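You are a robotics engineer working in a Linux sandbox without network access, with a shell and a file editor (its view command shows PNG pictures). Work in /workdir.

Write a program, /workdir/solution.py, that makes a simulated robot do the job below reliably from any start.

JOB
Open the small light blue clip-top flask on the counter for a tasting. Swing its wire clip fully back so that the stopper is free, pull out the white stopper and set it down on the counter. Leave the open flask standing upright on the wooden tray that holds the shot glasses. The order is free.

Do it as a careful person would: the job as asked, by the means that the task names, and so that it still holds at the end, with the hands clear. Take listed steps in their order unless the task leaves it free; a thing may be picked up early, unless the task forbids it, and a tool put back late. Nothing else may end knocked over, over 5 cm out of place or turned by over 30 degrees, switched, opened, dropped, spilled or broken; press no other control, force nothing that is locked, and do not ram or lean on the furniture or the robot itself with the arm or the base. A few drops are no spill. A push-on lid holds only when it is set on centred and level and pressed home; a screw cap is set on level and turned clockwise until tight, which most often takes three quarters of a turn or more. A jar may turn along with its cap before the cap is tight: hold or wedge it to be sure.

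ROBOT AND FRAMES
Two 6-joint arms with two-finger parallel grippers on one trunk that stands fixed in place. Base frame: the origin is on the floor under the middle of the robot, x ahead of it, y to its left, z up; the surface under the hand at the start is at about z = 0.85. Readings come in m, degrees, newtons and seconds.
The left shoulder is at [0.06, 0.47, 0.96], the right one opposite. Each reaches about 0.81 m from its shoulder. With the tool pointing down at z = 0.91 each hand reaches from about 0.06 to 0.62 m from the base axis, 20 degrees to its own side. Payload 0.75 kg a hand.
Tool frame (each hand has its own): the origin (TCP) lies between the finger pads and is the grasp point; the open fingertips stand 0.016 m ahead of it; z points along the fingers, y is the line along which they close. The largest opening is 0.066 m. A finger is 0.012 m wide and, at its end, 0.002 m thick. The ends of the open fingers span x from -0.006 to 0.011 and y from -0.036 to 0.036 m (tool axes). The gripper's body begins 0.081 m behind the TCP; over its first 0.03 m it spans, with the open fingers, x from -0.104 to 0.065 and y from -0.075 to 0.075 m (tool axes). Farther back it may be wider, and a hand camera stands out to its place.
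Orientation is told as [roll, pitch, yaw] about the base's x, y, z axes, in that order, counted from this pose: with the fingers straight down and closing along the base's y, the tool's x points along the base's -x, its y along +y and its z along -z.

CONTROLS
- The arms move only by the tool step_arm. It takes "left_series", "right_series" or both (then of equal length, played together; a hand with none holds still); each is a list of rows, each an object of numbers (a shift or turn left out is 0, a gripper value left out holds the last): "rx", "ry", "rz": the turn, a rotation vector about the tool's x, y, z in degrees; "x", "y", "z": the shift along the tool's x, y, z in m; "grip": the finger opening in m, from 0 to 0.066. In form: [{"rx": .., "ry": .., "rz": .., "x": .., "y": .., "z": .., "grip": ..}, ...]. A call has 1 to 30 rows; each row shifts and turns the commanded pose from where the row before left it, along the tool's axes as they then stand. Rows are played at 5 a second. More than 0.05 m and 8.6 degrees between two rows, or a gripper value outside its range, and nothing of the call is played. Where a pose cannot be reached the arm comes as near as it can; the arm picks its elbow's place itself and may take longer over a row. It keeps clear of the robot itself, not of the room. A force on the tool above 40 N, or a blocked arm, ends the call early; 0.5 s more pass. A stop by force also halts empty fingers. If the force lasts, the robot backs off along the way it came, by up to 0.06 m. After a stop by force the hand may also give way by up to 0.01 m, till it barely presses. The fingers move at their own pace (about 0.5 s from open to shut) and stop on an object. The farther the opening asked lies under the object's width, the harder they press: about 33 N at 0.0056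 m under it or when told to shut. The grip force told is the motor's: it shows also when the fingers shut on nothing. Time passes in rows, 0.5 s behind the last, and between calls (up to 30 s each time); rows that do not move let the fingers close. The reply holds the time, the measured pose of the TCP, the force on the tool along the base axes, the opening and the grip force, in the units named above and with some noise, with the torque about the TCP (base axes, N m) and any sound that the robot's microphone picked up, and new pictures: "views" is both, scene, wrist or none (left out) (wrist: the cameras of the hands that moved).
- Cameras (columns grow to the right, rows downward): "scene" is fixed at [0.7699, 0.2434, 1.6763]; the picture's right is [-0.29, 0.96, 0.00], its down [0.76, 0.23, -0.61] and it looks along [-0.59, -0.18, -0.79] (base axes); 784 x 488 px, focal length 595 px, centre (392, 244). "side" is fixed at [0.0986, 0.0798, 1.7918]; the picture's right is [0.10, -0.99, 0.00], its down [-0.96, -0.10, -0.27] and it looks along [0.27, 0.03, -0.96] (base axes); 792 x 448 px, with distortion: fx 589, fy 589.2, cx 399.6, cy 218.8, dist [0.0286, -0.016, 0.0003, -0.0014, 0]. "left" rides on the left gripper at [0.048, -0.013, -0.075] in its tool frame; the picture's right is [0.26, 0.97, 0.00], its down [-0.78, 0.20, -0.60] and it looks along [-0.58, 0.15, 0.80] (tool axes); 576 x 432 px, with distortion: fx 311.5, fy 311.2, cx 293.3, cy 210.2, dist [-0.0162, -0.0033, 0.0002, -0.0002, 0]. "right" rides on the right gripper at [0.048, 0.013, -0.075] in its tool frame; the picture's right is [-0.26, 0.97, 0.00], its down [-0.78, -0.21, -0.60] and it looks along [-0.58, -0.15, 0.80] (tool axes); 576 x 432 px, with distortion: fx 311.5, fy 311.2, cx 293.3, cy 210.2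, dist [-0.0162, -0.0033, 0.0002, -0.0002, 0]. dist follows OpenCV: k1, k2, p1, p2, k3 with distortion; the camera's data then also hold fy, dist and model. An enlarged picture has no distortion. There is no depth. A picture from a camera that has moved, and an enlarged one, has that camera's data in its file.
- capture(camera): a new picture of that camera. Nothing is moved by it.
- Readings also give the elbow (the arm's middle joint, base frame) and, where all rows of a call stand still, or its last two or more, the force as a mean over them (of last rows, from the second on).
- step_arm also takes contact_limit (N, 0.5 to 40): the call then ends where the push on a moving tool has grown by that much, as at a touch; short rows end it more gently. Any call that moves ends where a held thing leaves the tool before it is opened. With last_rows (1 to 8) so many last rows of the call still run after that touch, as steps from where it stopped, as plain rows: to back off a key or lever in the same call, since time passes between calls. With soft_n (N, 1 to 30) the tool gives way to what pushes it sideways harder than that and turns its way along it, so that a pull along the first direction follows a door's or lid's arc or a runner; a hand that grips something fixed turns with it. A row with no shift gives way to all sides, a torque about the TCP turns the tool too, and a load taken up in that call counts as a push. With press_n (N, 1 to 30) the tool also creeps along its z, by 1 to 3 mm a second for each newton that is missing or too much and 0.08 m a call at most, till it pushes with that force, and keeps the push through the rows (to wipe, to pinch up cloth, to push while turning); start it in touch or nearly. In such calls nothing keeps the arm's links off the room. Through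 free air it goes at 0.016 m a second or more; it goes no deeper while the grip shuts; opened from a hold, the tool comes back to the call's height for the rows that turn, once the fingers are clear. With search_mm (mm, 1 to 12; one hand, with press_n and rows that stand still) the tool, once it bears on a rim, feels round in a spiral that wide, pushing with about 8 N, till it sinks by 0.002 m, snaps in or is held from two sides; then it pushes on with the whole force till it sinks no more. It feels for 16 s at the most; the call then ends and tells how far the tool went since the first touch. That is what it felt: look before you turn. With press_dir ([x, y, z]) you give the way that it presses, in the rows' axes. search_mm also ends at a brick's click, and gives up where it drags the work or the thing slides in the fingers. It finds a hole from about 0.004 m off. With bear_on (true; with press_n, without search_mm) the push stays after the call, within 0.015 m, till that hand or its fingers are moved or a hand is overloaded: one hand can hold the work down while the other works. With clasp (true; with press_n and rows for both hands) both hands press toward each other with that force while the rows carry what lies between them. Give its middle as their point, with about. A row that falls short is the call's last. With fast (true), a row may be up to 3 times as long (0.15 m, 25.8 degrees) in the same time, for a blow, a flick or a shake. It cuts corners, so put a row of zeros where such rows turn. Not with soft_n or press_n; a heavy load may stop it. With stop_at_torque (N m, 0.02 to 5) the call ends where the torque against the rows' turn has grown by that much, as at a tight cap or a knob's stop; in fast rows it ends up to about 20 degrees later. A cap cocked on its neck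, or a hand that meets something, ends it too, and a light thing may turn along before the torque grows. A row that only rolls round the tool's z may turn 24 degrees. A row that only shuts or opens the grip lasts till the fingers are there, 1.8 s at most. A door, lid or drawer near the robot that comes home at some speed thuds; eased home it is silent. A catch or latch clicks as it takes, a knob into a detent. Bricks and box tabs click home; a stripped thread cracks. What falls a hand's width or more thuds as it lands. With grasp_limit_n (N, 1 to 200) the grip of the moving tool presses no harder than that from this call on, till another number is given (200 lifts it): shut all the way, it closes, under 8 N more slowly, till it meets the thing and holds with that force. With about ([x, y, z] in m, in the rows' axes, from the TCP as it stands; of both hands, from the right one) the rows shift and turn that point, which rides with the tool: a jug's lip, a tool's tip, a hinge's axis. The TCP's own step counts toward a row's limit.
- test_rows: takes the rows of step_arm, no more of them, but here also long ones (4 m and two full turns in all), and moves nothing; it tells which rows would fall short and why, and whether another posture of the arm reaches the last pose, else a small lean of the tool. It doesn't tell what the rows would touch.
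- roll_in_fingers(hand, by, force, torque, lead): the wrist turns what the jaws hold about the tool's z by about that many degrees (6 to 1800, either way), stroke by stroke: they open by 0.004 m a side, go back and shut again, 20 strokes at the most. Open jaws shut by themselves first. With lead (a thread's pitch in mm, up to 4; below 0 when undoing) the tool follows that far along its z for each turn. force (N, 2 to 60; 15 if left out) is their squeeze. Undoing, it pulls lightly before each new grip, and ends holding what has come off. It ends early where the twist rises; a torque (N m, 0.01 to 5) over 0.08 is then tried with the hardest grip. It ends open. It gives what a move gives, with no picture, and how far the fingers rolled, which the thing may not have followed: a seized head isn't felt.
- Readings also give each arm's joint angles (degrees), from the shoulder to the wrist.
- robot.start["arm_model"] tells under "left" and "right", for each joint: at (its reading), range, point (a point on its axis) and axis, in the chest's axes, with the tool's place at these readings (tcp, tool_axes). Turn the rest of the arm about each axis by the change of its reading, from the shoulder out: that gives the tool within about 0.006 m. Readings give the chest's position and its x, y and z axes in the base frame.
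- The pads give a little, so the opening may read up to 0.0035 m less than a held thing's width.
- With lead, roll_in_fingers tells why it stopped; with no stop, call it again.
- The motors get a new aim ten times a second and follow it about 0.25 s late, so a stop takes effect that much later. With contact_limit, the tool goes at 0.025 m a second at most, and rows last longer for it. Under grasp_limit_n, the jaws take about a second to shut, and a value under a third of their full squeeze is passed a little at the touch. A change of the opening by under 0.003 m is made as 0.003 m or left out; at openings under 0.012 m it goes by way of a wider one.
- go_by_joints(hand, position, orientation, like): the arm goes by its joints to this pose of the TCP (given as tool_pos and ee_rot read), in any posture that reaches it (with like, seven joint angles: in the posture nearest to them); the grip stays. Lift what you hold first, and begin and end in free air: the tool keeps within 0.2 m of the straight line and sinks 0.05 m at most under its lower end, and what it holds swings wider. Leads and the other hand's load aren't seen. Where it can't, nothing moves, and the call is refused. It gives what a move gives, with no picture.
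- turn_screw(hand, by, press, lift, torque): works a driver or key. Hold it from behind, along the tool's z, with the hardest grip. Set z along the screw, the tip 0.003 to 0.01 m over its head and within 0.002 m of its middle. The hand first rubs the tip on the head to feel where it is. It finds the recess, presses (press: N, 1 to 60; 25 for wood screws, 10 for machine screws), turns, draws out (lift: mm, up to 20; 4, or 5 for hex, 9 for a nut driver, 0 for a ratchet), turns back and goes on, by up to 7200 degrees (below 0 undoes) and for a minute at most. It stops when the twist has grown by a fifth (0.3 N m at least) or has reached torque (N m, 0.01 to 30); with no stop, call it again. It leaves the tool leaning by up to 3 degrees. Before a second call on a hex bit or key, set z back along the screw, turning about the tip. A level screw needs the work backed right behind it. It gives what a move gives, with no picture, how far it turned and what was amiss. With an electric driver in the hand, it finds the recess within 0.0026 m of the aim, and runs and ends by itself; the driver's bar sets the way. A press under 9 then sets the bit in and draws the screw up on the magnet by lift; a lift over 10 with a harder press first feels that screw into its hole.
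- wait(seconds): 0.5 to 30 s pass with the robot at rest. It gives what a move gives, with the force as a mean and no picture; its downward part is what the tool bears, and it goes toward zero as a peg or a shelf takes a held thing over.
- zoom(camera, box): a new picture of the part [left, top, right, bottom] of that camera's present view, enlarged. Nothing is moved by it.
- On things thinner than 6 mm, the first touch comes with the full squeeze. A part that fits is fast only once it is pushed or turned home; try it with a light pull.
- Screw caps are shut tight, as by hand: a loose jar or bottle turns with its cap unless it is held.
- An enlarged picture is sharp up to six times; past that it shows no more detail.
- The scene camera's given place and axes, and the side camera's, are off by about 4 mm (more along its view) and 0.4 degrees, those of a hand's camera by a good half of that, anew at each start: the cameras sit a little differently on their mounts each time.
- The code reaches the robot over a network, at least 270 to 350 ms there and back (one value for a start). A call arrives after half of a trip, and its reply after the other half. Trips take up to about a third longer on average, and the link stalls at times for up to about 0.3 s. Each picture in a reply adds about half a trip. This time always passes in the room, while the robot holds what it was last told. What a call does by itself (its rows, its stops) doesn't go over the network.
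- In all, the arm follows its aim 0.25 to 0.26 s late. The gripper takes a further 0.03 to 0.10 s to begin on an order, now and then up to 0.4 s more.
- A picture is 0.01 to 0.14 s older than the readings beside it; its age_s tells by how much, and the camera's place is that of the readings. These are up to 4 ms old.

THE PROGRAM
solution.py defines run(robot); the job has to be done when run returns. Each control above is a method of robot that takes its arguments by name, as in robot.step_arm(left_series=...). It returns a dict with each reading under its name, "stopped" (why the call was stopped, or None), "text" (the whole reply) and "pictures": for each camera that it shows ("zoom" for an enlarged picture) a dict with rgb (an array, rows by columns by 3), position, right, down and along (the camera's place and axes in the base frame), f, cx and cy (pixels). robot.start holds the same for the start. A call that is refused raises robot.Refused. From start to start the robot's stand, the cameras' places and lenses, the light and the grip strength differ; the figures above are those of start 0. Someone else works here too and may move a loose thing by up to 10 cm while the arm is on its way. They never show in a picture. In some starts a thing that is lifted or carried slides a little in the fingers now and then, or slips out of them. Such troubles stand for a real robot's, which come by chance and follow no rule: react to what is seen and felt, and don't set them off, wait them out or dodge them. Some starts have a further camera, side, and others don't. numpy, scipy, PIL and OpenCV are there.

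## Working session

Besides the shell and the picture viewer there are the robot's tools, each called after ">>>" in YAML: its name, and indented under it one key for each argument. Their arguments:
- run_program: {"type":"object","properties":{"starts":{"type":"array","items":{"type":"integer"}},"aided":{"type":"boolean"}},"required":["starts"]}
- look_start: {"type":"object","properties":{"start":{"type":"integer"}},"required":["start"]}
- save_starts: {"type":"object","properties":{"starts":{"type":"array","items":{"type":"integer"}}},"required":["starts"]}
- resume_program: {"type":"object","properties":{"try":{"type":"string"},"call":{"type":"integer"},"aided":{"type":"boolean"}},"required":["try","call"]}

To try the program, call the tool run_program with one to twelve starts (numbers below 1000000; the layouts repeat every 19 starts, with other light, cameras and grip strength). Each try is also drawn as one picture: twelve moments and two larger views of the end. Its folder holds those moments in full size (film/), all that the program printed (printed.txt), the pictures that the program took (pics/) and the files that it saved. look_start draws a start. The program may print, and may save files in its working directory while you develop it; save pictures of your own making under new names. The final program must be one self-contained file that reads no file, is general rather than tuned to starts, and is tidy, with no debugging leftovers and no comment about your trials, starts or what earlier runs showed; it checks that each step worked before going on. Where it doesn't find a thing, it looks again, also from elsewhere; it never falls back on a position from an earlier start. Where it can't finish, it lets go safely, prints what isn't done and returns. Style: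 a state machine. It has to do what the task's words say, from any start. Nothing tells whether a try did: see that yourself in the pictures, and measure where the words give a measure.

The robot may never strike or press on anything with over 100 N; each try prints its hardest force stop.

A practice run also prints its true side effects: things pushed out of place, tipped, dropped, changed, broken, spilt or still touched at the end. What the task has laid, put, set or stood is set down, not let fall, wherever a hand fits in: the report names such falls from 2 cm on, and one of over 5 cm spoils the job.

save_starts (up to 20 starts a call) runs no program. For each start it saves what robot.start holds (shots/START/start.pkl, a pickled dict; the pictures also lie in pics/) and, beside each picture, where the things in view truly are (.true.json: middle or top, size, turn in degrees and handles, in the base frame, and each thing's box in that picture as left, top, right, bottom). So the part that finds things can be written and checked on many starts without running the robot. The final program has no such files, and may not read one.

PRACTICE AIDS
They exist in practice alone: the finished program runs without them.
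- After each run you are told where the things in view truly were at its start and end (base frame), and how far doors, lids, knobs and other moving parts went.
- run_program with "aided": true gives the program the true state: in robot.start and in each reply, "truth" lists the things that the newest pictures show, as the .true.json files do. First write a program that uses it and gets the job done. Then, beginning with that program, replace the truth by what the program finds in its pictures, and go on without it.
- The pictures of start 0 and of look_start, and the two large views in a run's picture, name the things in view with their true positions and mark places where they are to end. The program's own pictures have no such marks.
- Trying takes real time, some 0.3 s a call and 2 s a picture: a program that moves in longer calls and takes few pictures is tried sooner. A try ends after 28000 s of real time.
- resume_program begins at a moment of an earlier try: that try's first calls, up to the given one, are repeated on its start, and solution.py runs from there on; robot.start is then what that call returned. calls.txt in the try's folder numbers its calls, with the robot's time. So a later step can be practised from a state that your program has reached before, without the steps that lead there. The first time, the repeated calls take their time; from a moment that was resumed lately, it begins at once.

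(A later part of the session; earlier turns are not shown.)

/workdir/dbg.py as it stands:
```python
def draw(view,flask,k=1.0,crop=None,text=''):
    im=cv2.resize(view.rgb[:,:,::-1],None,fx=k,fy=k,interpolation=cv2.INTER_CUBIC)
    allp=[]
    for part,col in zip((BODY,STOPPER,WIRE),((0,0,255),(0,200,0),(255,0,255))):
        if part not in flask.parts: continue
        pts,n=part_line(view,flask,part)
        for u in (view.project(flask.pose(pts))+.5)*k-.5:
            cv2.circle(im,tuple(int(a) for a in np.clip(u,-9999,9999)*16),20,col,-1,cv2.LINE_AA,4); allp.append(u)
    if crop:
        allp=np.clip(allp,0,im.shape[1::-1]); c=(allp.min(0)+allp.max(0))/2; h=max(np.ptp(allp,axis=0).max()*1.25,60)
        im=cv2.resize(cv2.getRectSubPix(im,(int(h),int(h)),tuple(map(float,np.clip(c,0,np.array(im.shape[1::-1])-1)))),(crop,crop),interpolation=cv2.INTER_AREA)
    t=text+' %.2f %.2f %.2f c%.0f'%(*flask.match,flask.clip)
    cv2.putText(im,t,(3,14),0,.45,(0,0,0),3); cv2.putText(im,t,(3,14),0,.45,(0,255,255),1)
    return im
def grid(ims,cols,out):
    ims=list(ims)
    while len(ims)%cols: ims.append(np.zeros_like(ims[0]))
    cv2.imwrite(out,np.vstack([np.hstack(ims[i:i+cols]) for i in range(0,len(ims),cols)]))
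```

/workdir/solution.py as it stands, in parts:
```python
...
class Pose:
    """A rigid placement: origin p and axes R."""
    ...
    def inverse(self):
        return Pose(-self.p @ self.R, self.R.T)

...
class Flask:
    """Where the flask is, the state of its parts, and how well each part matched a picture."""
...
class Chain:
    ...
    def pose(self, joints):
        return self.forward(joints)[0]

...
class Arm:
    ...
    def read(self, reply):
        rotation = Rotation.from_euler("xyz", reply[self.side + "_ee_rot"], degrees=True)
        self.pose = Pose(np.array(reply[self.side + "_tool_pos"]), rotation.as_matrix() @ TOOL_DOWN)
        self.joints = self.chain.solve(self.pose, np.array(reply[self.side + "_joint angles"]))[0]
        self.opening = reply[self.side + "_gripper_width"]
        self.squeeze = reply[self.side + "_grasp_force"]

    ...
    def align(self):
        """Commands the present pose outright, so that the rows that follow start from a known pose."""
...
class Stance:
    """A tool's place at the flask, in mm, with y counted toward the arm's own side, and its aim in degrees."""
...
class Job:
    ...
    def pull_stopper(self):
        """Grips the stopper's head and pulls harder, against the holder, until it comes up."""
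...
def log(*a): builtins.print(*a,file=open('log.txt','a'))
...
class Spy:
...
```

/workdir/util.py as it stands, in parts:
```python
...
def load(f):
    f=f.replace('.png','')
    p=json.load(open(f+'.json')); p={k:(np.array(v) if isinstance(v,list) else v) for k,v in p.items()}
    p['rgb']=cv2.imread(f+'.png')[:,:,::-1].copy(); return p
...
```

```bash
cd /workdir && cat src/e_job.py; cat mk.sh sm.py lg.sh st.sh
```

```text
# ---------------------------------------------------------------- the job

@dataclass(frozen=True)
class Stance:
    """A tool's place at the flask, in mm, with y counted toward the arm's own side, and its aim in degrees."""
    x: float
    y: float
    z: float
    dip: float
    twist: float = 0.0

    def at(self, arm, back=0.0, flask=None):
        """The pose for this arm, drawn back on the level by a distance."""
        frame = flask or arm.flask.pose
        side = np.sign(frame.inverse()(arm.chain.shoulder)[1])
        heading = -side * (90.0 + self.twist)
        return frame @ Pose(MM * np.array([self.x, side * self.y, self.z]) - back * level(heading),
                            aim(heading, self.dip))


AT_NECK = Stance(-2.0, -16.0, 116.0, dip=28.0, twist=8.0)
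AT_BODY = Stance(1.0, 9.0, 95.0, dip=28.0, twist=8.0)
OVER_CATCH = Stance(24.5, 11.0, 174.0, dip=45.0)
AT_STOPPER = Stance(0.0, 3.0, 159.0, dip=45.0)
OVERLOOK = Stance(0.0, 35.0, 178.0, dip=45.0)
FINGERTIP = np.array([0.008, 0.0, 0.016])
CATCH_OPENING = 0.058
STOPPER_OPENING = 0.04
LIGHT_TOUCH = 0.004
CLIP_FREE = 10.0
CLIP_BACK = 81.0
TRAVEL_Z = 1.07
CARRY_LIFT = TRAY_HEIGHT + 0.022
# Uncertainties of an estimate of the flask, in the terms of varied().
UNSURE = np.array([12.0, 12.0, 12.0, 4.0, 4.0, 3.0, 2.0])
JOSTLED = np.array([5.0, 5.0, 4.0, 3.0, 3.0, 5.0, 5.0])
NEAR = np.array([3.0, 3.0, 3.0, 2.0, 2.0, 2.0, 2.0])
STEADY = np.array([3.0, 3.0, 3.0, 0.7, 0.7, 1.0, 2.0])


class State(Enum):
    """The steps of the job; each value names the method that does it and returns the next state."""
    SURVEY = "survey"
    APPROACH = "approach"
    HOLD_NECK = "hold_neck"
    PRESENT = "present"
    RELEASE_CATCH = "release_catch"
    HOLD_BODY = "hold_body"
    SWING_CLIP = "swing_clip"
    PULL_STOPPER = "pull_stopper"
    LAY_STOPPER = "lay_stopper"
    CARRY = "carry"
    INSPECT = "inspect"
    RECOVER = "recover"
    DONE = "done"


class Job:
    MOST_VISITS = 8

    def __init__(self, robot):
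        self.failures = (Trouble, robot.Refused)
        self.rig = Rig(robot)
        self.holder, self.opener = self.rig.arms["left"], self.rig.arms["right"]
        self.views, self.tray = [], None
        self.standing = self.held = None
        self.body_grip = AT_BODY
        self.clip = 0.0
        self.stopper_out = self.stopper_laid = self.on_tray = False

    def run(self):
        state, visits, reason = State.SURVEY, Counter(), "a step had no effect"
        while state is not State.DONE and visits[state] < self.MOST_VISITS:
            visits[state] += 1
            try:
                state = getattr(self, state.value)()
            except self.failures as failure:
                state, reason = State.RECOVER, failure
        if state is not State.DONE:
            self.give_up(reason)

    # ------------------------------------------------------------ states

    def survey(self):
        """Finds the flask and the tray: with the fixed cameras, else with a hand's camera from above."""
        self.holder.align()
        self.opener.align()
        self.views = [self.rig.view(camera) for camera in self.rig.fixed]
        flask = self.spot_flask(dict(zip(self.rig.fixed, self.views)))
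        self.tray = self.spot_tray(self.views)
        for arm, y in ((self.opener, -0.25), (self.holder, 0.2), (self.holder, 0.02)):
            if flask and self.tray:
                break
            arm.move(Pose(np.array([0.3, y, 1.15]), TOOL_DOWN))
            self.views += [self.rig.view(camera) for camera in (*self.rig.fixed, arm.side)]
            flask = flask or self.spot_flask({arm.side: self.views[-1]})
            self.tray = self.tray or self.spot_tray(self.views)
        if not (flask and self.tray):
            raise Trouble(f"the {'tray' if flask else 'flask'} is not to be seen")
        self.holder.flask = self.opener.flask = flask
        return State.APPROACH

    def approach(self):
        """Parks the opener beside the flask and brings the holder up to it."""
        holder = self.holder
        self.opener.move(self.parking())
        self.travel(holder, AT_NECK.at(holder, back=0.1))
        flask = self.look(holder, UNSURE, reach=0.06)
        holder.flask = facing(flask, charm_way(self.rig.view(holder.side), flask.pose) + 0.2 * flask.pose.R[:, 0])
        holder.move(AT_NECK.at(holder, back=0.05))
        self.look(holder, NEAR, clip=True)
        return State.HOLD_NECK if self.clip < CLIP_FREE else State.HOLD_BODY

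    def hold_neck(self):
        self.take_flask(AT_NECK)
        return State.PRESENT

    def present(self):
        """Brings the opener over the held flask; first moves the flask if it stands badly for two hands."""
        holder, opener = self.holder, self.opener
        if not self.suits_both(holder.flask.pose):
            self.bring_to_middle()
        opener.flask = holder.flask
        opener.grip(CATCH_OPENING)
        self.travel(opener, OVERLOOK.at(opener, back=0.06))
        self.look(opener, UNSURE, reach=0.08)
        return State.RELEASE_CATCH if self.clip < CLIP_FREE else State.SWING_CLIP

    def release_catch(self):
        """Sets a fingertip on the stopper behind the clip's bar, and pushes harder until the bar gives way."""
        holder, opener = self.holder, self.opener
        opener.move(OVER_CATCH.at(opener, back=0.03))
        self.look(opener, NEAR)
        self.home_in(opener, OVER_CATCH)
        if not opener.touch_down(0.014):
            raise Trouble("the fingertip missed the stopper")
        forward = opener.flask.pose.R[:, 0]
        # Along an arm its joints' friction bears most of the load, so less of that part is commanded.
        push, brace = (forward - 0.6 * (forward @ arm.outward) * arm.outward for arm in (opener, holder))
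        self.strain([(force * push - (2.0 + 0.1 * force) * UP, -force * brace - 3.0 * UP)
                     for force in np.arange(6.0, 37.0, 2.5)], 0.015 * forward)
        opener.move(opener.pose.shifted(0.01 * UP - 0.003 * forward), OVERLOOK.at(opener))
        self.look(opener, JOSTLED, reach=0.04, clip=True)
        self.stand_upright()
        return State.HOLD_BODY if self.clip > CLIP_FREE else State.RELEASE_CATCH

    def hold_body(self):
        """Takes the flask under the clip's pivot, which leaves the clip its whole way."""
        holder = self.holder
        presented = holder.holding
        if presented:
            holder.let_go()
            self.look(holder, JOSTLED)
        holder.move(self.body_grip.at(holder, back=0.01))
        self.look(holder, NEAR)
        self.take_flask(self.body_grip)
        if self.stopper_out and self.clip > CLIP_BACK:
            return State.CARRY
        return State.SWING_CLIP if presented else State.PRESENT

    def swing_clip(self):
        """Leads the clip round to its stop with one finger, which moves in as it gets clear of the neck."""
        opener = self.opener
        opener.grip(STOPPER_OPENING)
        opener.move(OVERLOOK.at(opener))
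        frame = self.look(opener, JOSTLED, reach=0.04, clip=True).pose
        if self.clip < CLIP_FREE:
            raise Trouble("the clip is on its catch")
        axes, before = opener.goal.R, self.clip
        finger = axes @ FINGERTIP - 0.5 * STOPPER_OPENING * frame.R[:, 0]
        side = np.sign(frame.inverse()(opener.chain.shoulder)[1])
        angles = np.linspace(min(self.clip, 65.0) - 12.0, CLIP_OPEN + 10.0, 12)
        tips = clip_point(angles, np.interp(angles, (10.0, 40.0), (0.034, 0.03)),
                          side * np.interp(angles, (20.0, 50.0), (1.2, 0.2)))
        path = [Pose(tip - finger, axes) for tip in frame(tips)]
        opener.move(path[0].backed(0.012), within=0.002)
        opener.push(*path, speed=0.02)
        opener.touch_down(0.014, LIGHT_TOUCH)
        opener.move(opener.pose.backed(0.012).shifted(0.018 * UP), OVERLOOK.at(opener))
        self.look(opener, NEAR, clip=True)
        if self.clip > CLIP_BACK:
            return State.CARRY if self.stopper_out else State.PULL_STOPPER
        if self.clip > before + 5.0:
            return State.SWING_CLIP
        self.body_grip = replace(self.body_grip, z=max(self.body_grip.z - 3.0, AT_BODY.z - 6.0))
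        return State.HOLD_BODY

    def pull_stopper(self):
        """Grips the stopper's head and pulls harder, against the holder, until it comes up."""
        holder, opener = self.holder, self.opener
        opener.move(AT_STOPPER.at(opener).backed(0.015))
        self.look(opener, NEAR)
        self.home_in(opener, AT_STOPPER)
        if not opener.grasp():
            raise Trouble("the fingers missed the stopper")
        axis = opener.flask.pose.R[:, 2]
        if not self.strain([(force * axis, -0.9 * force * axis) for force in np.arange(8.0, 54.0, 3.0)], 0.012 * axis):
            raise Trouble("the stopper does not come out")
        if not opener.holding:
            raise Trouble("the fingers slid off the stopper")
        self.stopper_out = True
        return State.LAY_STOPPER

    def lay_stopper(self):
        """Stands the stopper on a bare place of the counter on the opener's side of the flask."""
        opener, frame = self.opener, self.opener.flask.pose
        foot = self.holder.flask.pose.p
        away = -level(heading_of(opener.pose.R[:, 2]))
        allowed = ((COUNTER - foot) @ away > 0.1) & (beyond_tray(self.tray, COUNTER) > 0.1)
        shift = (free_spot(self.views, foot + 0.14 * away, allowed) - foot) * [1.0, 1.0, 0.0]
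        over = AT_STOPPER.at(opener).shifted(righting(frame.R[:, 2]).T @ shift)
        opener.move(opener.pose.shifted(0.01 * UP), over.shifted(0.02 * UP),
                    over.shifted((0.012 + STOPPER_FOOT - STOPPER_Z) * frame.R[:, 2]))
        if not opener.touch_down(0.04):
            raise Trouble("the stopper met no counter")
        opener.let_go(STOPPER_OPENING)
        self.stopper_laid = True
        opener.move(opener.pose.shifted(0.06 * UP))
        return State.CARRY

    def carry(self):
        """Carries the flask over the tray's wall and stands it on a bare place near the middle."""
        holder = self.holder
        self.travel(self.opener, self.parking())
        toward = level(heading_of(holder.flask.pose.p - self.tray.p))
        spot = free_spot(self.views, self.tray.p + 0.04 * toward, beyond_tray(self.tray, COUNTER) < -0.07, TRAY_FLOOR)
        self.lift_flask()
        for _ in range(3):
            goal = self.carried_to(spot)
            self.move_flask(goal.shifted((CARRY_LIFT - TRAY_FLOOR) * UP))
            tray = self.spot_tray([self.rig.view(camera) for camera in self.rig.fixed]) or self.tray
            if norm(tray.p - self.tray.p) < 0.025:
                break
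            spot, self.tray = spot + tray.p - self.tray.p, tray
        self.set_down(goal)
        self.on_tray = True
        holder.let_go()
        return State.INSPECT

    def inspect(self):
        """Draws the holder back and sees whether the flask has stayed upright with its clip back."""
        holder = self.holder
        holder.move(holder.pose.shifted(-0.04 * level(heading_of(holder.pose.R[:, 2]))), speed=0.04)
        flask = self.look(holder, JOSTLED, clip=True)
        if (self.standing.inverse() @ flask.pose).tilt > 12.0 or self.clip < CLIP_BACK - 3.0:
            raise Trouble("the flask or its clip has not stayed as it was left")
        holder.move(holder.pose.shifted(0.12 * UP).backed(0.03))
        return State.DONE

    def recover(self):
        """Sets down what the hands hold and draws them back, so that all can be looked at afresh."""
        holder, opener = self.holder, self.opener
        self.rig.relax(holder, opener)
        if opener.holding and self.stopper_out:
            return State.LAY_STOPPER
        opener.let_go()
        self.withdraw(opener)
        if holder.holding:
            self.move_flask(Pose(np.append(self.standing.p[:2], (holder.pose @ self.held).p[2]), self.standing.R))
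            holder.touch_down(0.12)
        holder.let_go()
        self.withdraw(holder)
        return State.SURVEY

    def give_up(self, reason):
        try:
            self.recover()
        except self.failures as failure:
            print("The hands could not be drawn back:", failure)
        parts = {"the clip is not swung back": self.clip > CLIP_BACK, "the stopper is not out": self.stopper_out,
                 "the stopper is not set down on the counter": self.stopper_laid,
                 "the flask is not standing on the tray": self.on_tray}
        print(f"Not finished ({reason}):", "; ".join(part for part, done in parts.items() if not done))

    # ------------------------------------------------------------ looking

    def spot_flask(self, views):
        """The standing flask as the best of these cameras shows it, or None."""
        parts = (BODY, WIRE) if self.stopper_out else (BODY, STOPPER, WIRE)
        found, way = [], np.zeros(3)
        for camera, view in views.items():
            score = flask_map(view)
            if score.max() > 0.25:
                close = self.rig.close_up(camera, view, best_cell(score) + 0.08 * UP, 0.11)
                flask = standing_fit(close, Flask(upright(*best_cell(score), 0.0), self.clip, parts))
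                if flask.seen:
                    found.append(flask)
                    way += charm_way(close, flask.pose)
        return facing(max(found, key=lambda flask: sum(flask.match)), way) if found else None

    @staticmethod
    def spot_tray(views):
        tray, score = find_tray(views)
        return tray if score > 0.09 else None

    def look(self, arm, spread, reach=0.02, clip=False):
        """Renews an arm's estimate of the flask with its camera; with clip, also the clip's angle."""
        parts = (BODY,) + (STOPPER,) * (not self.stopper_out) + (WIRE,) * (not clip)
        view = self.rig.view(arm.side)
        flask = rough_fit(view, Flask(arm.flask.pose, self.clip, parts), spread, reach)
        views = [view, self.rig.close_up(arm.side, view, flask.pose([0.006, 0.0, 0.125]), 0.045)]
        flask = fit_flask(views, flask, spread, (1.5, 1.0, 0.7, 0.5, 0.4))
        if not flask.seen:
            raise Trouble(f"the {arm.side} camera does not find the flask where it was")
        if clip:
            flask = fit_clip(views, flask)
            if flask.match[WIRE] < 0.22:
                raise Trouble(f"the {arm.side} camera does not make out the clip")
            self.clip = float(np.clip(flask.clip, 0.0, CLIP_OPEN))
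        arm.flask = flask
        return flask

    # ------------------------------------------------------------ moving

    def parking(self):
        """A pose for the opener that is out of the holder's way."""
        return Pose(np.append(self.opener.chain.shoulder[:2] + [0.33, 0.2], TRAVEL_Z + 0.02), aim(90.0, OVERLOOK.dip))

    @staticmethod
    def travel(arm, goal):
        """Goes to a pose by a way that lies above all that stands on the counter."""
        arm.move(*(pose.shifted(max(TRAVEL_Z - pose.p[2], 0.0) * UP) for pose in (arm.pose, goal)), goal)

    @staticmethod
    def withdraw(arm):
        if arm.pose.p[2] < TRAVEL_Z - 0.01:
            clear = arm.pose.backed(0.07)
            arm.move(clear, clear.shifted(max(TRAVEL_Z + 0.04 - clear.p[2], 0.0) * UP))

    def home_in(self, arm, stance):
        """Moves and looks in turn until the tool has its place at the flask."""
        for _ in range(4):
            arm.move(Pose(stance.at(arm).p, arm.goal.R), speed=0.05, within=0.0015)
            self.look(arm, STEADY)
            miss = norm(stance.at(arm).p - arm.pose.p)
            if miss < 0.002:
                break
        if miss > 0.004:
            raise Trouble(f"the {arm.side} hand does not get to its place at the flask")

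    def strain(self, loads, travel):
        """Puts pairs of forces on the opener and the holder in turn; tells whether they parted by that travel."""
        holder, opener = self.holder, self.opener
        goal = opener.pose.p - holder.pose.p + travel
        holder.stay()
        opener.stay()
        with suppress(Trouble):
            for push, brace in loads:
                self.rig.play({opener: opener.bearing(push), holder: holder.bearing(brace)})
                if (opener.pose.p - holder.pose.p - goal) @ travel > 0.0:
                    break
        self.rig.relax(holder, opener)
        return (opener.pose.p - holder.pose.p - goal + 0.2 * travel) @ travel > 0.0

    def take_flask(self, stance):
        """Closes the holder on the flask and presses the flask lightly on what it stands on."""
        holder = self.holder
        self.home_in(holder, stance)
        self.standing = holder.flask.pose
        self.held = holder.pose.inverse() @ self.standing
        if not (holder.grasp() and holder.touch_down(0.015, LIGHT_TOUCH)):
            raise Trouble("the fingers missed the flask")

    def look_in_hand(self):
        """Sees how the flask now sits in the holder's fingers."""
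        holder = self.holder
        if not holder.holding:
            raise Trouble("the flask has left the fingers")
        holder.flask = replace(holder.flask, pose=holder.pose @ self.held)
        flask = self.look(holder, JOSTLED)
        self.held = holder.pose.inverse() @ flask.pose

    def move_flask(self, *poses):
        self.holder.move(*(pose @ self.held.inverse() for pose in poses), speed=0.06)

    def lift_flask(self):
        self.move_flask(self.standing.shifted(CARRY_LIFT * UP))
        self.look_in_hand()
        self.move_flask(self.standing.shifted(CARRY_LIFT * UP))

    def carried_to(self, spot):
        """The flask's standing pose at a spot, turned with the holder's waist so that the wrist keeps its posture."""
        shoulder = self.holder.chain.shoulder
        swing = turn((heading_of(spot - shoulder) - heading_of(self.standing.p - shoulder)) * UP)
        return Pose(spot + (self.standing.p[2] - COUNTER_Z) * UP, swing @ self.standing.R)

    def set_down(self, goal):
        """Lowers the held flask until it stands."""
        self.move_flask(goal.shifted(0.035 * UP))
        self.look_in_hand()
        self.move_flask(goal.shifted(0.015 * UP))
        if not self.holder.touch_down(0.045):
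            raise Trouble("the flask met nothing to stand on")
        self.standing = self.holder.pose @ self.held
        self.holder.flask = replace(self.holder.flask, pose=self.standing)

    def stand_upright(self):
        """Takes out the lean that the flask has got in the holder's fingers, and sets it on its foot."""
        self.look_in_hand()
        pose = self.holder.flask.pose
        axes = self.standing.R @ righting(self.standing.R.T @ pose.R[:, 2]) @ self.standing.R.T @ pose.R
        self.standing = Pose(pose.p, axes)
        self.move_flask(self.standing.shifted(0.002 * UP))
        self.holder.touch_down(0.015, LIGHT_TOUCH)
        self.holder.flask = replace(self.holder.flask, pose=self.holder.pose @ self.held)

    def suits_both(self, pose):
        """Whether the hands can work on the flask from opposite sides where it stands."""
        return (abs(pose.R[0, 0]) > 0.9 and self.holder.easy(AT_BODY.at(self.holder, flask=pose))
                and self.opener.easy(AT_STOPPER.at(self.opener, flask=pose)))

    def bring_to_middle(self):
        """Stands the flask on a bare place between the arms, with its hinge pointing from one to the other."""
        wish = 0.5 * (self.holder.chain.shoulder + self.opener.chain.shoulder) + [0.35, -0.05, 0.0]
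        spot = free_spot(self.views, wish, beyond_tray(self.tray, COUNTER) > 0.09)
        square = turn(-0.5 * wrap(2.0 * self.standing.heading) * UP)
        goal = Pose(self.carried_to(spot).p, square @ self.standing.R)
        self.lift_flask()
        self.on_tray = False
        self.move_flask(goal.shifted(CARRY_LIFT * UP))
        self.set_down(goal)


def run(robot):
    Job(robot).run()
cat src/[a-e]_*.py dbg.py x_spy.py "$@" > solution.py
import sys,glob,re
for d in sorted(glob.glob('runs/%s_start*'%sys.argv[1]),key=lambda d:int(d.split('start')[1])):
    L=open(d+'/log.txt').read().split('\n'); o=[]
    for l in L:
        if l.startswith('STATE'): w=l.split(); o.append(''.join(p[:3].title() for p in w[1].split('_'))+w[3])
        elif l.startswith('TROUBLE'): o.append('<<'+l[8:70]+'>>')
        elif 'FLASK' in l: o.append(re.sub("[',]",'',l[8:]))
        elif 'TRAY' in l: o.append('T('+l[7:].replace(' 850','')+')')
        elif 'heard' in l: o.append('*'+l.split('heard')[1][2:22]+'*')
        elif 'stopped' in l: o.append('!stop'+l.split()[0])
    print(d[5:],' '.join(o))
cut -c1-${2:-150} $(ls -d runs/*_start$1 | tail -1)/log.txt | grep -vE "^[0-9]+ t"
awk -v a=$2 -v b=$3 '/^[0-9]+ t/ && $1>=a && $1<=b' $(ls -d runs/*_start$1 | tail -1)/log.txt | cut -c1-190
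```

```bash
cd /workdir && cat dbg.py x_spy.py; cat ed.py; python3 sm.py 026; sh lg.sh 9 | tail -60
```

```text
def draw(view,flask,k=1.0,crop=None,text=''):
    im=cv2.resize(view.rgb[:,:,::-1],None,fx=k,fy=k,interpolation=cv2.INTER_CUBIC)
    allp=[]
    for part,col in zip((BODY,STOPPER,WIRE),((0,0,255),(0,200,0),(255,0,255))):
        if part not in flask.parts: continue
        pts,n=part_line(view,flask,part)
        for u in (view.project(flask.pose(pts))+.5)*k-.5:
            cv2.circle(im,tuple(int(a) for a in np.clip(u,-9999,9999)*16),20,col,-1,cv2.LINE_AA,4); allp.append(u)
    if crop:
        allp=np.clip(allp,0,im.shape[1::-1]); c=(allp.min(0)+allp.max(0))/2; h=max(np.ptp(allp,axis=0).max()*1.25,60)
        im=cv2.resize(cv2.getRectSubPix(im,(int(h),int(h)),tuple(map(float,np.clip(c,0,np.array(im.shape[1::-1])-1)))),(crop,crop),interpolation=cv2.INTER_AREA)
    t=text+' %.2f %.2f %.2f c%.0f'%(*flask.match,flask.clip)
    cv2.putText(im,t,(3,14),0,.45,(0,0,0),3); cv2.putText(im,t,(3,14),0,.45,(0,255,255),1)
    return im
def grid(ims,cols,out):
    ims=list(ims)
    while len(ims)%cols: ims.append(np.zeros_like(ims[0]))
    cv2.imwrite(out,np.vstack([np.hstack(ims[i:i+cols]) for i in range(0,len(ims),cols)]))


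import pickle, builtins, traceback
np.set_printoptions(suppress=True,linewidth=200,precision=4)
def log(*a): builtins.print(*a,file=open('log.txt','a'))
I=lambda v,k=1:' '.join('%.0f'%(a*k) for a in v)
J=lambda v,k=1:'['+' '.join('%.1f'%(a*k) for a in v)+']'
class Spy:
    def __init__(s,robot): s.r=robot; s.start=robot.start; s.Refused=robot.Refused; s.n=0; s.last=robot.start; s.views=[]
    def thing(s,name):
        for t in s.last.get('truth',[]):
            if name in t['name']: return t
    def __getattr__(s,name):
        def call(**kw):
            r=getattr(s.r,name)(**kw); s.n+=1; s.last=r
            heard=[l for l in r['text'].split('\n') if 'sound' in l or 'heard' in l]
            if name=='step_arm':
                f,c,st=s.thing('flask'),s.thing('wire clip'),s.thing('stopper')
                log('%d t%.0f'%(s.n,r['t']),*['%s%d [%s] F[%s] w%.1f g%.1f'%(h[0].upper(),len(kw[h+'_series']),I(r[h+'_tool_pos'],1000),I(r[h+'_contact_force']),r[h+'_gripper_width']*1000,r[h+'_grasp_force']) for h in ('left','right') if h+'_series' in kw],
                    '| f[%s] y%.0f t%s'%(I(f['centre'],1000),f['yaw'],f['tilt']) if f else '', 'c%.1f'%c['now'] if c else '', 's[%s]'%I(st['centre'],1000) if st else '', r['stopped'] or '', *heard)
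            elif heard: log(s.n,name,*heard)
            return r
        return call
def _wrap():
    for st in State:
        if st is State.DONE: continue
        def make(name,fn):
            def w(self):
                log('STATE',name,'call',self.rig.robot.n)
                try: return fn(self)
                except self.failures as e: log('TROUBLE',name,e); raise
            return w
        setattr(Job,st.value,make(st.value,getattr(Job,st.value)))
    view=Rig.view
    def v(self,*a,**k):
        r=view(self,*a,**k); self.robot.views=self.robot.views[-1:]+[r]; return r
    Rig.view=v
    look=Job.look
    def l(self,arm,spread,*a,**k):
        g=arm.flask; S=self.rig.robot; c0=self.clip
        try: return look(self,arm,spread,*a,**k)
        finally:
            f=replace(arm.flask,clip=self.clip); cv2.imwrite('look%03d.png'%S.n,draw(S.views[0],f,2,450,'%d %s'%(S.n,arm.side)))
            T=lambda f:(f.pose.p,f.pose.R,f.clip,f.parts)
            enc=lambda v:dict(rgb=cv2.imencode('.png',v.rgb)[1],f=v.f,cx=v.centre[0]+.5,cy=v.centre[1]+.5,position=v.camera.p,right=v.camera.R[:,0],down=v.camera.R[:,1],along=v.camera.R[:,2])
            pickle.dump(dict(tag='',side=arm.side,tool=(arm.pose.p,arm.pose.R),opening=arm.opening,guess=T(replace(g,clip=c0)),fit=T(f),spread=spread,k=k,out=self.stopper_out,pics=[enc(v) for v in S.views],truth=[S.last.get('truth')]),open('look%03d.pkl'%S.n,'wb'))
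            t=f.pose.inverse()@arm.pose
            log('  look',S.n,arm.side[0],'d',J(f.top-g.top,1000),'r',J(turn_of(f.pose.R@g.pose.R.T)),'m',I(f.match,100),'clip %.0f'%self.clip,'tool',J(t.p,1000),'h%.0f'%heading_of(t.R[:,2]))
    Job.look=l
    sf=Job.spot_flask
    def s(self,*a):
        f=sf(self,*a); log('  FLASK',f and (I(f.pose.p,1000),round(f.pose.heading),I(f.match,100))); return f
    Job.spot_flask=s
    G=globals(); ft,fs=find_tray,free_spot
    def t(*a):
        r=ft(*a); log('  TRAY',I(r[0].p,1000),round(r[0].heading),'%.2f'%r[1]); return r
    def p(*a):
        r=fs(*a); log('  SPOT',I(r,1000),'wish',I(a[1],1000)); return r
    G['find_tray'],G['free_spot']=t,p
_wrap()
def run(robot):
    j=Job(Spy(robot)); log('mounts',J(j.holder.mount,1000),J(j.opener.mount,1000)); j.run(); log('END trims',J(j.holder.trim),J(j.opener.trim))
def sub(p,*pairs):
    s=open(p).read()
    for a,b in pairs:
        assert s.count(a)==1,(p,a,s.count(a)); s=s.replace(a,b)
    open(p,'w').write(s)
def between(p,a,b,new):
    s=open(p).read(); assert s.count(a)==1,(a,s.count(a)); i=s.index(a); j=s.index(b,i+1) if b else len(s)
    open(p,'w').write(s[:i]+new+s[j:])
026_start9 Sur0 (487 -9 850 178 31 68 39) T(534 250 0 0.41) App6 HolNec14 Pre25 RelCat46 HolBod79 SwiCli94 HolBod105 SwiCli120 HolBod131 SwiCli148 HolBod159 SwiCli174 HolBod185 SwiCli201 HolBod212 SwiCli229 PulSto240 !stop260 <<pull_stopper the fingers slid off the stopper>> Rec261 Sur273 (449 -57 850 -176 35 83 51) T(534 248 0 0.34) App279 HolBod287 Pre298 SwiCli302 PulSto316 !stop335 <<pull_stopper the fingers slid off the stopper>> Rec336 Sur347 (458 -56 850 -177 31 52 49) T(532 248 0 0.34) App353 HolBod361 Pre373 SwiCli377 PulSto389 !stop407 <<pull_stopper the fingers slid off the stopper>> Rec408 Sur420 (464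 -57 850 -173 34 82 52) T(532 248 0 0.33) App426 Rec434
026_start10 Sur0 (437 -61 850 -178 43 86 52) T(490 202 0 0.29) App6 HolNec15 Pre34 RelCat38 <<release_catch the right camera does not find the flask where i>> Rec41 Sur54 (446 -64 850 -180 59 65 36) T(484 200 0 0.22) App60 HolNec68 Pre78 RelCat82 HolBod111 SwiCli130 PulSto143 *pop* LaySto157 Car169 T(482 202 0 0.29) Ins191
026_start11 Sur0 (439 -60 850 -180 24 81 52) T(490 202 0 0.37) App6 HolNec14 Pre23 RelCat27 HolBod57 SwiCli75 PulSto88 *pop* LaySto102 Car116 T(490 204 0 0.35) Ins140
026_start12 Sur0 (444 -60 850 180 42 88 46) T(486 194 0 0.37) App6 HolNec14 Pre25 RelCat29 HolBod65 SwiCli80 PulSto91 *pop* LaySto107 Car124 T(486 196 0 0.37) Ins149
026_start13 Sur0 (436 -63 850 -176 48 47 28) T(484 198 0 0.42) App5 HolNec14 Pre23 RelCat27 HolBod53 SwiCli70 PulSto83 *pop* LaySto96 Car109 T(482 198 0 0.37) Ins131
026_start15 Sur0 (435 -63 850 -178 51 50 27) T(484 198 0 0.40) App6 HolNec14 Pre21 RelCat25 HolBod52 SwiCli69 HolBod86 SwiCli102 PulSto114 *pop* LaySto127 Car143 T(486 198 0 0.33) Ins164
  look 212 r d [0.5 0.1 0.5] r [-0.1 0.1 0.3] m 50 66 11 clip 11 tool [0.4 34.4 178.3] h-90
STATE hold_body call 212
  look 217 l d [0.8 -1.2 0.5] r [-1.0 -0.6 1.7] m 76 51 14 clip 11 tool [0.1 -9.7 95.3] h96
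  look 220 l d [-0.2 1.5 -1.0] r [1.1 0.7 -0.1] m 74 54 11 clip 11 tool [0.3 -15.8 91.0] h98
  look 225 l d [0.4 -0.2 -0.1] r [0.2 0.1 -0.1] m 74 55 12 clip 11 tool [1.6 -9.0 87.7] h99
STATE swing_clip call 229
  look 233 r d [0.4 0.2 -0.4] r [-0.1 -1.1 1.2] m 53 66 10 clip 11 tool [0.7 34.9 179.0] h-91
  look 240 r d [-0.2 -0.1 -0.1] r [-0.3 0.2 0.3] m 50 65 12 clip 90 tool [-0.6 34.7 177.6] h-91
STATE pull_stopper call 240
  look 243 r d [0.4 -2.0 -0.4] r [-0.2 -0.1 0.9] m 39 56 28 clip 90 tool [-0.2 11.7 169.4] h-91
  look 246 r d [0.4 -7.0 0.9] r [-0.1 0.6 -0.1] m 25 43 50 clip 90 tool [-0.5 -4.3 158.1] h-91
  look 249 r d [-0.0 1.3 0.4] r [-0.8 0.5 -0.2] m 36 48 42 clip 90 tool [-0.4 4.5 159.6] h-92
TROUBLE pull_stopper the fingers slid off the stopper
STATE recover call 261
STATE survey call 273
  FLASK ('449 -57 850', -176, '35 83 51')
  TRAY 534 248 850 0 0.34
STATE approach call 279
  look 283 l d [-4.2 -10.6 -5.7] r [1.0 3.1 -1.6] m 77 58 26 clip 90 tool [7.5 -92.1 113.7] h101
  look 287 l d [0.8 2.9 -1.8] r [0.5 -0.5 0.5] m 76 58 11 clip 80 tool [6.2 -30.0 112.7] h97
STATE hold_body call 287
  look 290 l d [1.1 -0.4 -0.1] r [-0.2 0.1 0.4] m 77 56 41 clip 80 tool [3.8 -20.1 86.1] h98
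  look 294 l d [-0.0 -0.3 0.2] r [0.0 -0.1 -0.1] m 76 53 42 clip 80 tool [0.0 -9.4 89.7] h98
STATE present call 298
  look 302 r d [9.7 6.0 16.7] r [1.0 -3.2 1.3] m 65 68 44 clip 80 tool [11.3 99.8 160.1] h-88
STATE swing_clip call 302
  look 306 r d [-0.3 -1.0 -1.6] r [-3.5 0.5 -0.8] m 67 67 30 clip 81 tool [0.9 36.6 174.7] h-90
  look 316 r d [-1.5 -0.1 -0.3] r [-0.7 -0.3 -0.0] m 71 66 26 clip 83 tool [-1.6 36.4 177.3] h-90
STATE pull_stopper call 316
  look 319 r d [0.6 0.5 -1.2] r [1.1 -0.3 -0.4] m 55 58 39 clip 83 tool [0.8 14.0 170.5] h-89
  look 322 r d [0.1 -0.5 -0.4] r [0.6 0.0 0.0] m 52 48 43 clip 83 tool [-0.1 2.8 158.8] h-89
TROUBLE pull_stopper the fingers slid off the stopper
STATE recover call 336
STATE survey call 347
  FLASK ('458 -56 850', -177, '31 52 49')
  TRAY 532 248 850 0 0.34
STATE approach call 353
  look 357 l d [-5.0 -5.0 -7.5] r [-2.1 2.7 -0.2] m 77 57 38 clip 83 tool [6.2 -88.5 120.8] h100
  look 361 l d [1.4 -2.5 0.3] r [1.6 -0.3 -0.4] m 75 58 23 clip 85 tool [7.5 -35.2 109.5] h98
STATE hold_body call 361
  look 364 l d [1.4 -1.2 0.0] r [1.3 0.6 -0.1] m 76 51 41 clip 85 tool [3.1 -19.7 85.0] h98
  look 369 l d [-0.2 0.1 0.3] r [0.1 -0.1 -0.0] m 77 54 41 clip 85 tool [0.4 -8.3 90.1] h98
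STATE present call 373
  look 377 r d [8.1 5.1 16.3] r [1.2 -3.3 1.5] m 65 69 45 clip 85 tool [9.8 99.0 164.5] h-88
STATE swing_clip call 377
  look 381 r d [-0.6 -0.8 -1.5] r [-3.5 0.4 -0.6] m 68 69 29 clip 84 tool [0.1 36.8 176.8] h-90
  look 389 r d [-1.2 -0.1 -0.3] r [-0.5 -0.2 -0.1] m 71 67 29 clip 82 tool [-0.1 34.9 177.3] h-90
STATE pull_stopper call 389
  look 392 r d [0.3 0.6 -1.1] r [1.6 -0.4 0.7] m 50 59 44 clip 82 tool [0.4 13.5 170.8] h-90
  look 395 r d [0.3 -0.5 -0.5] r [0.3 0.0 0.2] m 44 44 45 clip 82 tool [0.2 2.6 160.4] h-90
TROUBLE pull_stopper the fingers slid off the stopper
STATE recover call 408
STATE survey call 420
  FLASK ('464 -57 850', -173, '34 82 52')
  TRAY 532 248 850 0 0.33
STATE approach call 426
  look 430 l d [-5.4 -5.9 -6.6] r [-2.0 2.5 -0.2] m 76 57 39 clip 82 tool [5.4 -88.3 120.3] h99
  look 434 l d [1.6 -2.2 0.1] r [1.7 -0.1 -0.2] m 77 58 30 clip 82 tool [6.1 -35.8 111.3] h97
STATE recover call 434
END trims [0.1 0.0 0.0 0.0 0.1 -0.2 -0.2] [0.1 0.1 0.0 0.1 -0.1 -0.2 0.2]
```

```bash
cd /workdir && sh st.sh 9 316 336; echo; for s in 10 11 12 13 15; do d=runs/026_start$s; a=$(grep "STATE pull_stopper" $d/log.txt | awk '{print $4}'); b=$(grep "STATE lay_stopper" $d/log.txt | awk '{print $4}'); echo start $s; sh st.sh $s $((b-6)) $b | cut -c1-150; done; ls runs/026_start9 | head -80
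```

```text
317 t459 R3 [454 -73 1027] F[-18 -13 -5] w39.8 g0.0 | f[451 -59 920] y-86 t1 c85.0 s[454 -59 992] 
320 t462 R3 [454 -63 1015] F[-18 -14 -3] w39.8 g0.0 | f[451 -59 920] y-86 t1 c85.0 s[454 -59 992] 
323 t466 R2 [455 -61 1014] F[-14 -10 0] w18.8 g6.3 | f[452 -59 920] y-86 t1 c85.0 s[454 -59 992] 
324 t467 R2 [455 -61 1014] F[-14 -10 -0] w18.2 g20.6 | f[452 -59 920] y-86 t1 c85.0 s[454 -59 992] 
325 t469 L6 [443 -55 934] F[3 -3 4] w30.7 g21.8 R6 [455 -61 1014] F[2 -1 -4] w18.2 g20.4 | f[452 -59 920] y-86 t1 c85.0 s[454 -59 992] 
326 t471 L3 [443 -54 934] F[2 0 5] w30.7 g22.2 R3 [455 -61 1015] F[4 2 -3] w18.2 g20.7 | f[452 -58 920] y-86 t1 c85.0 s[454 -58 992] 
327 t472 L3 [443 -54 934] F[-6 4 8] w30.7 g21.8 R3 [455 -61 1015] F[3 1 -6] w18.2 g21.0 | f[452 -58 920] y-86 t1 c85.0 s[454 -58 992] 
328 t474 L3 [443 -55 934] F[1 -1 12] w30.7 g22.1 R3 [455 -60 1015] F[-2 -0 -14] w18.2 g20.8 | f[452 -58 920] y-86 t1 c85.0 s[454 -58 992] 
329 t475 L3 [443 -54 934] F[-0 -1 12] w30.7 g21.8 R3 [455 -60 1015] F[1 0 -13] w18.2 g20.1 | f[452 -58 920] y-86 t1 c85.0 s[454 -57 992] 
330 t476 L3 [443 -54 934] F[3 -3 15] w30.7 g21.4 R3 [455 -60 1015] F[-4 -1 -16] w18.2 g20.3 | f[452 -58 920] y-86 t1 c85.0 s[454 -57 992] 
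331 t478 L3 [444 -54 935] F[4 -3 15] w30.7 g22.1 R3 [455 -60 1016] F[-12 -7 -22] w18.1 g19.9 | f[452 -58 921] y-86 t1 c85.0 s[454 -57 992] 
332 t479 L3 [444 -54 935] F[5 -3 18] w30.7 g22.1 R3 [455 -60 1016] F[-1 -2 -18] w18.1 g20.0 | f[452 -58 921] y-86 t1 c85.0 s[454 -57 992] 
333 t481 L3 [444 -54 934] F[3 -2 21] w30.7 g22.2 R3 [455 -59 1017] F[-4 -3 -25] w18.1 g20.3 | f[452 -58 920] y-85 t1 c85.0 s[454 -56 992] 
334 t482 L3 [444 -53 934] F[3 -2 22] w30.7 g22.3 R3 [456 -58 1019] F[5 2 -21] w18.1 g20.1 | f[453 -57 920] y-85 t1 c85.0 s[455 -56 992] 
335 t484 L3 [443 -54 933] F[-2 1 0] w30.7 g22.2 R3 [454 -53 1061] F[6 5 4] w0.0 g17.0 | f[452 -58 920] y-85 t2 c85.0 s[453 -57 992] stopped in row 3 (right hand): the held thing left the too
336 t486 L6 [443 -54 934] F[5 -6 -6] w30.7 g22.5 R6 [455 -54 1062] F[6 4 -5] w0.0 g17.4 | f[452 -58 921] y-85 t2 c85.0 s[453 -57 992] 

start 10
151 t220 R2 [449 -63 1008] F[-11 -8 -0] w17.8 g30.8 | f[446 -60 920] y-84 t0 c85.0 s[450 -59 991] 
152 t222 L6 [455 -46 950] F[0 0 4] w25.9 g31.0 R6 [449 -63 1008] F[-11 -6 -10] w17.8 g31.2 | f[446 -60 920] y-84 t0 c85.0 s[450 -59 991] 
153 t223 L3 [455 -46 950] F[8 -7 6] w25.9 g30.6 R3 [449 -63 1008] F[-13 -9 -13] w17.8 g31.5 | f[446 -60 920] y-84 t0 c85.0 s[450 -59 991] 
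154 t224 L3 [455 -46 950] F[-2 1 7] w25.9 g31.1 R3 [449 -63 1008] F[-2 -1 -11] w17.9 g31.1 | f[446 -59 920] y-84 t0 c85.0 s[450 -59 992] 
155 t226 L3 [455 -46 950] F[-1 0 10] w25.9 g30.9 R3 [449 -63 1008] F[-5 -4 -14] w17.9 g31.8 | f[446 -59 920] y-84 t0 c85.0 s[450 -59 992] 
156 t227 L3 [456 -46 950] F[1 -1 11] w25.9 g30.8 R3 [449 -60 1024] F[3 2 -6] w17.9 g31.3 | f[446 -59 920] y-84 t0 c85.0 s[450 -55 1008]  heard: pop
157 t230 L8 [455 -45 950] F[4 -4 1] w25.9 g31.1 R8 [450 -59 1025] F[5 3 1] w17.9 g31.1 | f[446 -59 920] y-84 t0 c85.0 s[451 -55 1008] 
start 11
96 t147 R2 [468 -50 1010] F[-4 -3 0] w17.8 g29.2 | f[464 -49 920] y-84 t1 c85.0 s[468 -49 992] 
97 t149 L6 [466 -38 942] F[-1 3 3] w25.9 g27.4 R6 [468 -50 1010] F[-11 -7 -12] w17.8 g28.5 | f[464 -49 920] y-84 t1 c85.0 s[468 -50 992] 
98 t150 L3 [467 -38 944] F[-4 4 5] w25.9 g27.6 R3 [469 -49 1011] F[-0 -2 -10] w17.8 g29.2 | f[466 -49 921] y-83 t0 c85.0 s[469 -49 993] 
99 t152 L3 [467 -38 944] F[2 -0 7] w25.9 g27.9 R3 [469 -49 1011] F[0 -0 -12] w17.8 g29.1 | f[465 -49 921] y-83 t0 c85.0 s[469 -49 993] 
100 t154 L3 [467 -38 944] F[6 -2 9] w25.9 g27.1 R3 [469 -49 1010] F[-4 -5 -16] w17.8 g28.7 | f[465 -49 921] y-83 t0 c85.0 s[469 -49 993] 
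101 t155 L3 [467 -38 942] F[-0 3 9] w25.9 g26.9 R3 [468 -46 1028] F[1 0 -6] w17.8 g28.6 | f[465 -49 920] y-83 t0 c85.0 s[468 -45 1010]  heard: pop
102 t158 L8 [466 -38 942] F[-2 4 -0] w25.9 g28.0 R8 [468 -45 1029] F[1 -0 -0] w17.8 g28.9 | f[465 -49 920] y-83 t0 c85.0 s[469 -44 1011] 
start 12
101 t152 R2 [493 -29 1001] F[17 13 1] w18.4 g6.4 | f[493 -30 920] y-80 t0 c85.0 s[497 -30 991] 
102 t154 R2 [493 -29 1001] F[18 13 0] w17.8 g22.3 | f[493 -30 920] y-80 t0 c85.0 s[497 -30 991] 
103 t155 L3 [508 -6 954] F[-3 4 2] w25.7 g22.9 R3 [493 -29 1002] F[3 1 -6] w17.8 g21.8 | f[493 -30 920] y-80 t0 c85.0 s[497 -30 991] 
104 t156 L3 [508 -6 954] F[5 -1 6] w25.7 g23.4 R3 [493 -29 1002] F[-5 -6 -10] w17.8 g21.9 | f[494 -30 920] y-80 t0 c85.0 s[497 -30 992] 
105 t158 L3 [508 -6 954] F[5 -2 7] w25.7 g22.2 R3 [494 -29 1002] F[-1 -3 -12] w17.8 g22.1 | f[494 -30 920] y-80 t0 c85.0 s[497 -30 992] 
106 t160 L3 [508 -6 954] F[4 -2 8] w25.7 g23.1 R3 [492 -24 1014] F[2 -0 -8] w17.8 g22.5 | f[494 -30 920] y-80 t0 c85.0 s[495 -24 1004]  heard: pop
107 t162 L7 [508 -7 955] F[-2 -0 0] w25.7 g22.6 R7 [492 -23 1016] F[-4 -2 -4] w17.8 g22.5 | f[494 -31 921] y-80 t1 c85.0 s[496 -23 1007] 
start 13
90 t145 R2 [457 -59 1003] F[-1 -2 4] w18.6 g7.6 | f[455 -56 920] y-84 t0 c85.0 s[459 -56 992] 
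91 t146 R2 [457 -59 1003] F[-0 -1 4] w17.9 g30.2 | f[455 -56 920] y-84 t0 c85.0 s[459 -56 992] 
92 t148 L6 [460 -46 947] F[-7 6 4] w25.8 g30.1 R6 [457 -59 1003] F[-4 -3 -11] w17.9 g30.4 | f[455 -56 920] y-84 t0 c85.0 s[459 -56 992] 
93 t150 L3 [460 -46 947] F[-2 3 7] w25.8 g30.3 R3 [457 -59 1003] F[-7 -4 -13] w17.9 g30.4 | f[456 -56 920] y-84 t0 c85.0 s[459 -56 992] 
94 t151 L3 [460 -46 947] F[1 -0 8] w25.8 g29.6 R3 [457 -59 1003] F[6 3 -11] w17.9 g30.8 | f[456 -56 920] y-84 t0 c85.0 s[459 -56 992] 
95 t153 L3 [460 -46 947] F[-2 6 10] w25.8 g29.9 R3 [457 -57 1015] F[1 -1 -8] w17.9 g30.7 | f[455 -56 920] y-84 t0 c85.0 s[458 -54 1004]  heard: pop
96 t155 L7 [460 -46 947] F[-8 7 -2] w25.8 g29.6 R7 [457 -57 1016] F[6 4 0] w17.9 g30.5 | f[456 -56 920] y-84 t0 c85.0 s[458 -54 1004] 
start 15
121 t179 R2 [456 -57 1000] F[-2 -1 2] w18.6 g7.1 | f[456 -58 920] y-81 t0 c85.0 s[459 -57 991] 
122 t180 R2 [456 -57 1000] F[-2 -2 1] w17.8 g31.5 | f[456 -58 920] y-81 t0 c85.0 s[459 -57 991] 
123 t182 L6 [456 -50 940] F[8 -8 4] w25.9 g30.6 R6 [456 -57 1000] F[-0 -1 -7] w17.8 g31.0 | f[456 -58 920] y-81 t0 c85.0 s[459 -57 991] 
124 t184 L3 [455 -50 940] F[3 -1 5] w25.9 g30.1 R3 [455 -57 1000] F[4 2 -9] w17.8 g30.5 | f[456 -58 920] y-81 t0 c85.0 s[459 -57 991] 
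125 t185 L3 [456 -50 940] F[4 -2 6] w25.9 g30.9 R3 [455 -55 1005] F[-2 -2 -8] w17.8 g31.1 | f[456 -57 920] y-80 t1 c85.0 s[459 -55 997]  heard: pop
126 t187 L3 [456 -50 940] F[2 -2 9] w25.9 g30.5 R3 [455 -54 1013] F[7 4 -3] w17.8 g31.4 | f[456 -57 920] y-80 t1 c85.0 s[459 -54 1005] 
127 t189 L7 [456 -50 940] F[1 -2 0] w25.9 g30.8 R7 [455 -53 1014] F[5 3 1] w17.8 g31.3 | f[456 -57 920] y-80 t0 c85.0 s[459 -54 1006] 
calls.txt
film
film.png
log.txt
look010.pkl
look010.png
look014.pkl
look014.png
look017.pkl
look017.png
look021.pkl
look021.png
look028.pkl
look028.png
look033.pkl
look033.png
look046.pkl
look046.png
look049.pkl
look049.png
look052.pkl
look052.png
look055.pkl
look055.png
look074.pkl
look074.png
look076.pkl
look076.png
look084.pkl
look084.png
look087.pkl
look087.png
look090.pkl
look090.png
look098.pkl
look098.png
look105.pkl
look105.png
look110.pkl
look110.png
look113.pkl
look113.png
look116.pkl
look116.png
look124.pkl
look124.png
look131.pkl
look131.png
look136.pkl
look136.png
look139.pkl
look139.png
look144.pkl
look144.png
look152.pkl
look152.png
look159.pkl
look159.png
look164.pkl
look164.png
look167.pkl
look167.png
look170.pkl
look170.png
look178.pkl
look178.png
look185.pkl
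look185.png
look190.pkl
look190.png
look193.pkl
look193.png
look197.pkl
look197.png
look205.pkl
look205.png
look212.pkl
look212.png
look217.pkl
look217.png
```

```bash
cd /workdir && head -3 runs/026_start9/log.txt; sed -n '318,326p' runs/026_start9/calls.txt | cut -c1-150
cat > mkres.py <<'E'
# python3 mkres.py RUNDIR leftlook rightlook body.py  -> solution.py for resume
import sys,pickle,base64,re,os,zlib,numpy as np
d,l,r,body=sys.argv[1:5]
n=d.split('start')[1]
st=pickle.load(open('shots/%s/start.pkl'%n,'rb'))
m=[np.array(list(map(float,a.split())))/1000 for a in re.findall(r'\[(.*?)\]',open(d+'/log.txt').readline())]
D=dict(arm_model=st['arm_model'],chest=st['chest position'],mounts=m,fits=[pickle.load(open('%s/look%03d.pkl'%(d,int(k)),'rb'))['fit'] for k in (l,r)])
os.system('sh mk.sh')
with open('solution.py','a') as f:
    f.write('''
import base64
D=pickle.loads(base64.b64decode(%r))
def resumed(robot):
    global mount_error,View
    s=Spy(robot); s.start=dict(robot.start); s.start['arm_model']=D['arm_model']; s.start['chest position']=D['chest']; s.start['pictures']=dict(left=0,right=0,scene=0,side=0)
    V=View; View=lambda p:None; mount_error=lambda *a:None
    j=Job(s); View=V
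    for a,m,f in zip((j.holder,j.opener),D['mounts'],D['fits']):
        a.mount=m; a.flask=Flask(Pose(f[0],f[1]),f[2],f[3]); a.align()
    j.clip=j.opener.flask.clip; j.standing=j.holder.flask.pose; j.held=j.holder.pose.inverse()@j.standing
    return j
'''%base64.b64encode(pickle.dumps(D)))
    f.write(open(body).read())
E
cat > xa.py <<'E'
def run(robot):
    global AT_STOPPER
    j=resumed(robot)
    AT_STOPPER=Stance(0.0,5.0,153.0,dip=45.0)
    try: j.pull_stopper()
    except Trouble: pass
E
python3 mkres.py runs/026_start9 294 322 xa.py && wc solution.py
```

```text
mounts [-0.3 -0.4 1.7] [-1.4 1.0 0.4]
STATE survey call 0
  FLASK ('487 -9 850', 178, '31 68 39')
318 459.3 s capture
319 460.3 s zoom
320 461.9 s step_arm
321 462.2 s capture
322 463.2 s zoom
323 466.1 s step_arm
324 467.3 s step_arm
325 469.3 s step_arm
326 470.7 s step_arm
 1298  6560 64371 solution.py
```

>>> resume_program:
  try: "026_start9"
  call: 320
  aided: true

```text
start 9: the program ran to its end; ended at 488 s after 19 calls; force stops 0; side effects: flask blue is still touched; flask blue/cap is still touched; picture: runs/027_start9/film.png
truly, at the start (base frame, m): wire clip middle [0.49, -0.01, 0.988], turned to 0.0 degrees (shut 0.0, open 85.0); blue clip top flask middle [0.486, -0.01, 0.92], turned -90.0 degrees; wooden tray middle [0.53, 0.25, 0.881], turned -90.0 degrees; bottle stopper middle [0.49, -0.01, 0.991], turned -90.0 degrees; shot glass middle [0.49, 0.36, 0.889], turned -90.0 degrees
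truly, at the end (base frame, m): wire clip middle [0.432, -0.058, 0.965], turned to 85.0 degrees (shut 0.0, open 85.0); blue clip top flask middle [0.453, -0.057, 0.92], turned -86.0 degrees; wooden tray middle [0.53, 0.25, 0.881], turned -90.0 degrees; bottle stopper middle [0.452, -0.053, 1.018], turned -86.0 degrees; certificate card middle [0.63, -0.31, 0.85], its own corners [[0.599, -0.243, 0.85], [0.586, -0.369, 0.85], [0.661, -0.377, 0.85], [0.674, -0.251, 0.85]], 100% lying open; shot glass middle [0.49, 0.36, 0.889], turned -90.0 degrees; shot glass middle [0.59, 0.36, 0.889], turned -90.0 degrees; box lid middle [0.82, -0.29, 0.947], turned -95.0 degrees; gift box middle [0.82, -0.29, 0.898], turned -95.0 degrees
truly, parts that move: wire clip turns from 0 (shut) to 85 (open) degrees: 0 at the start, 0 to 85 on the way, 85 at the end; top base unit drawer slides from 0 (shut) to 475 (open) mm: 0 at the start, 0 to 0 on the way, 0 at the end
```

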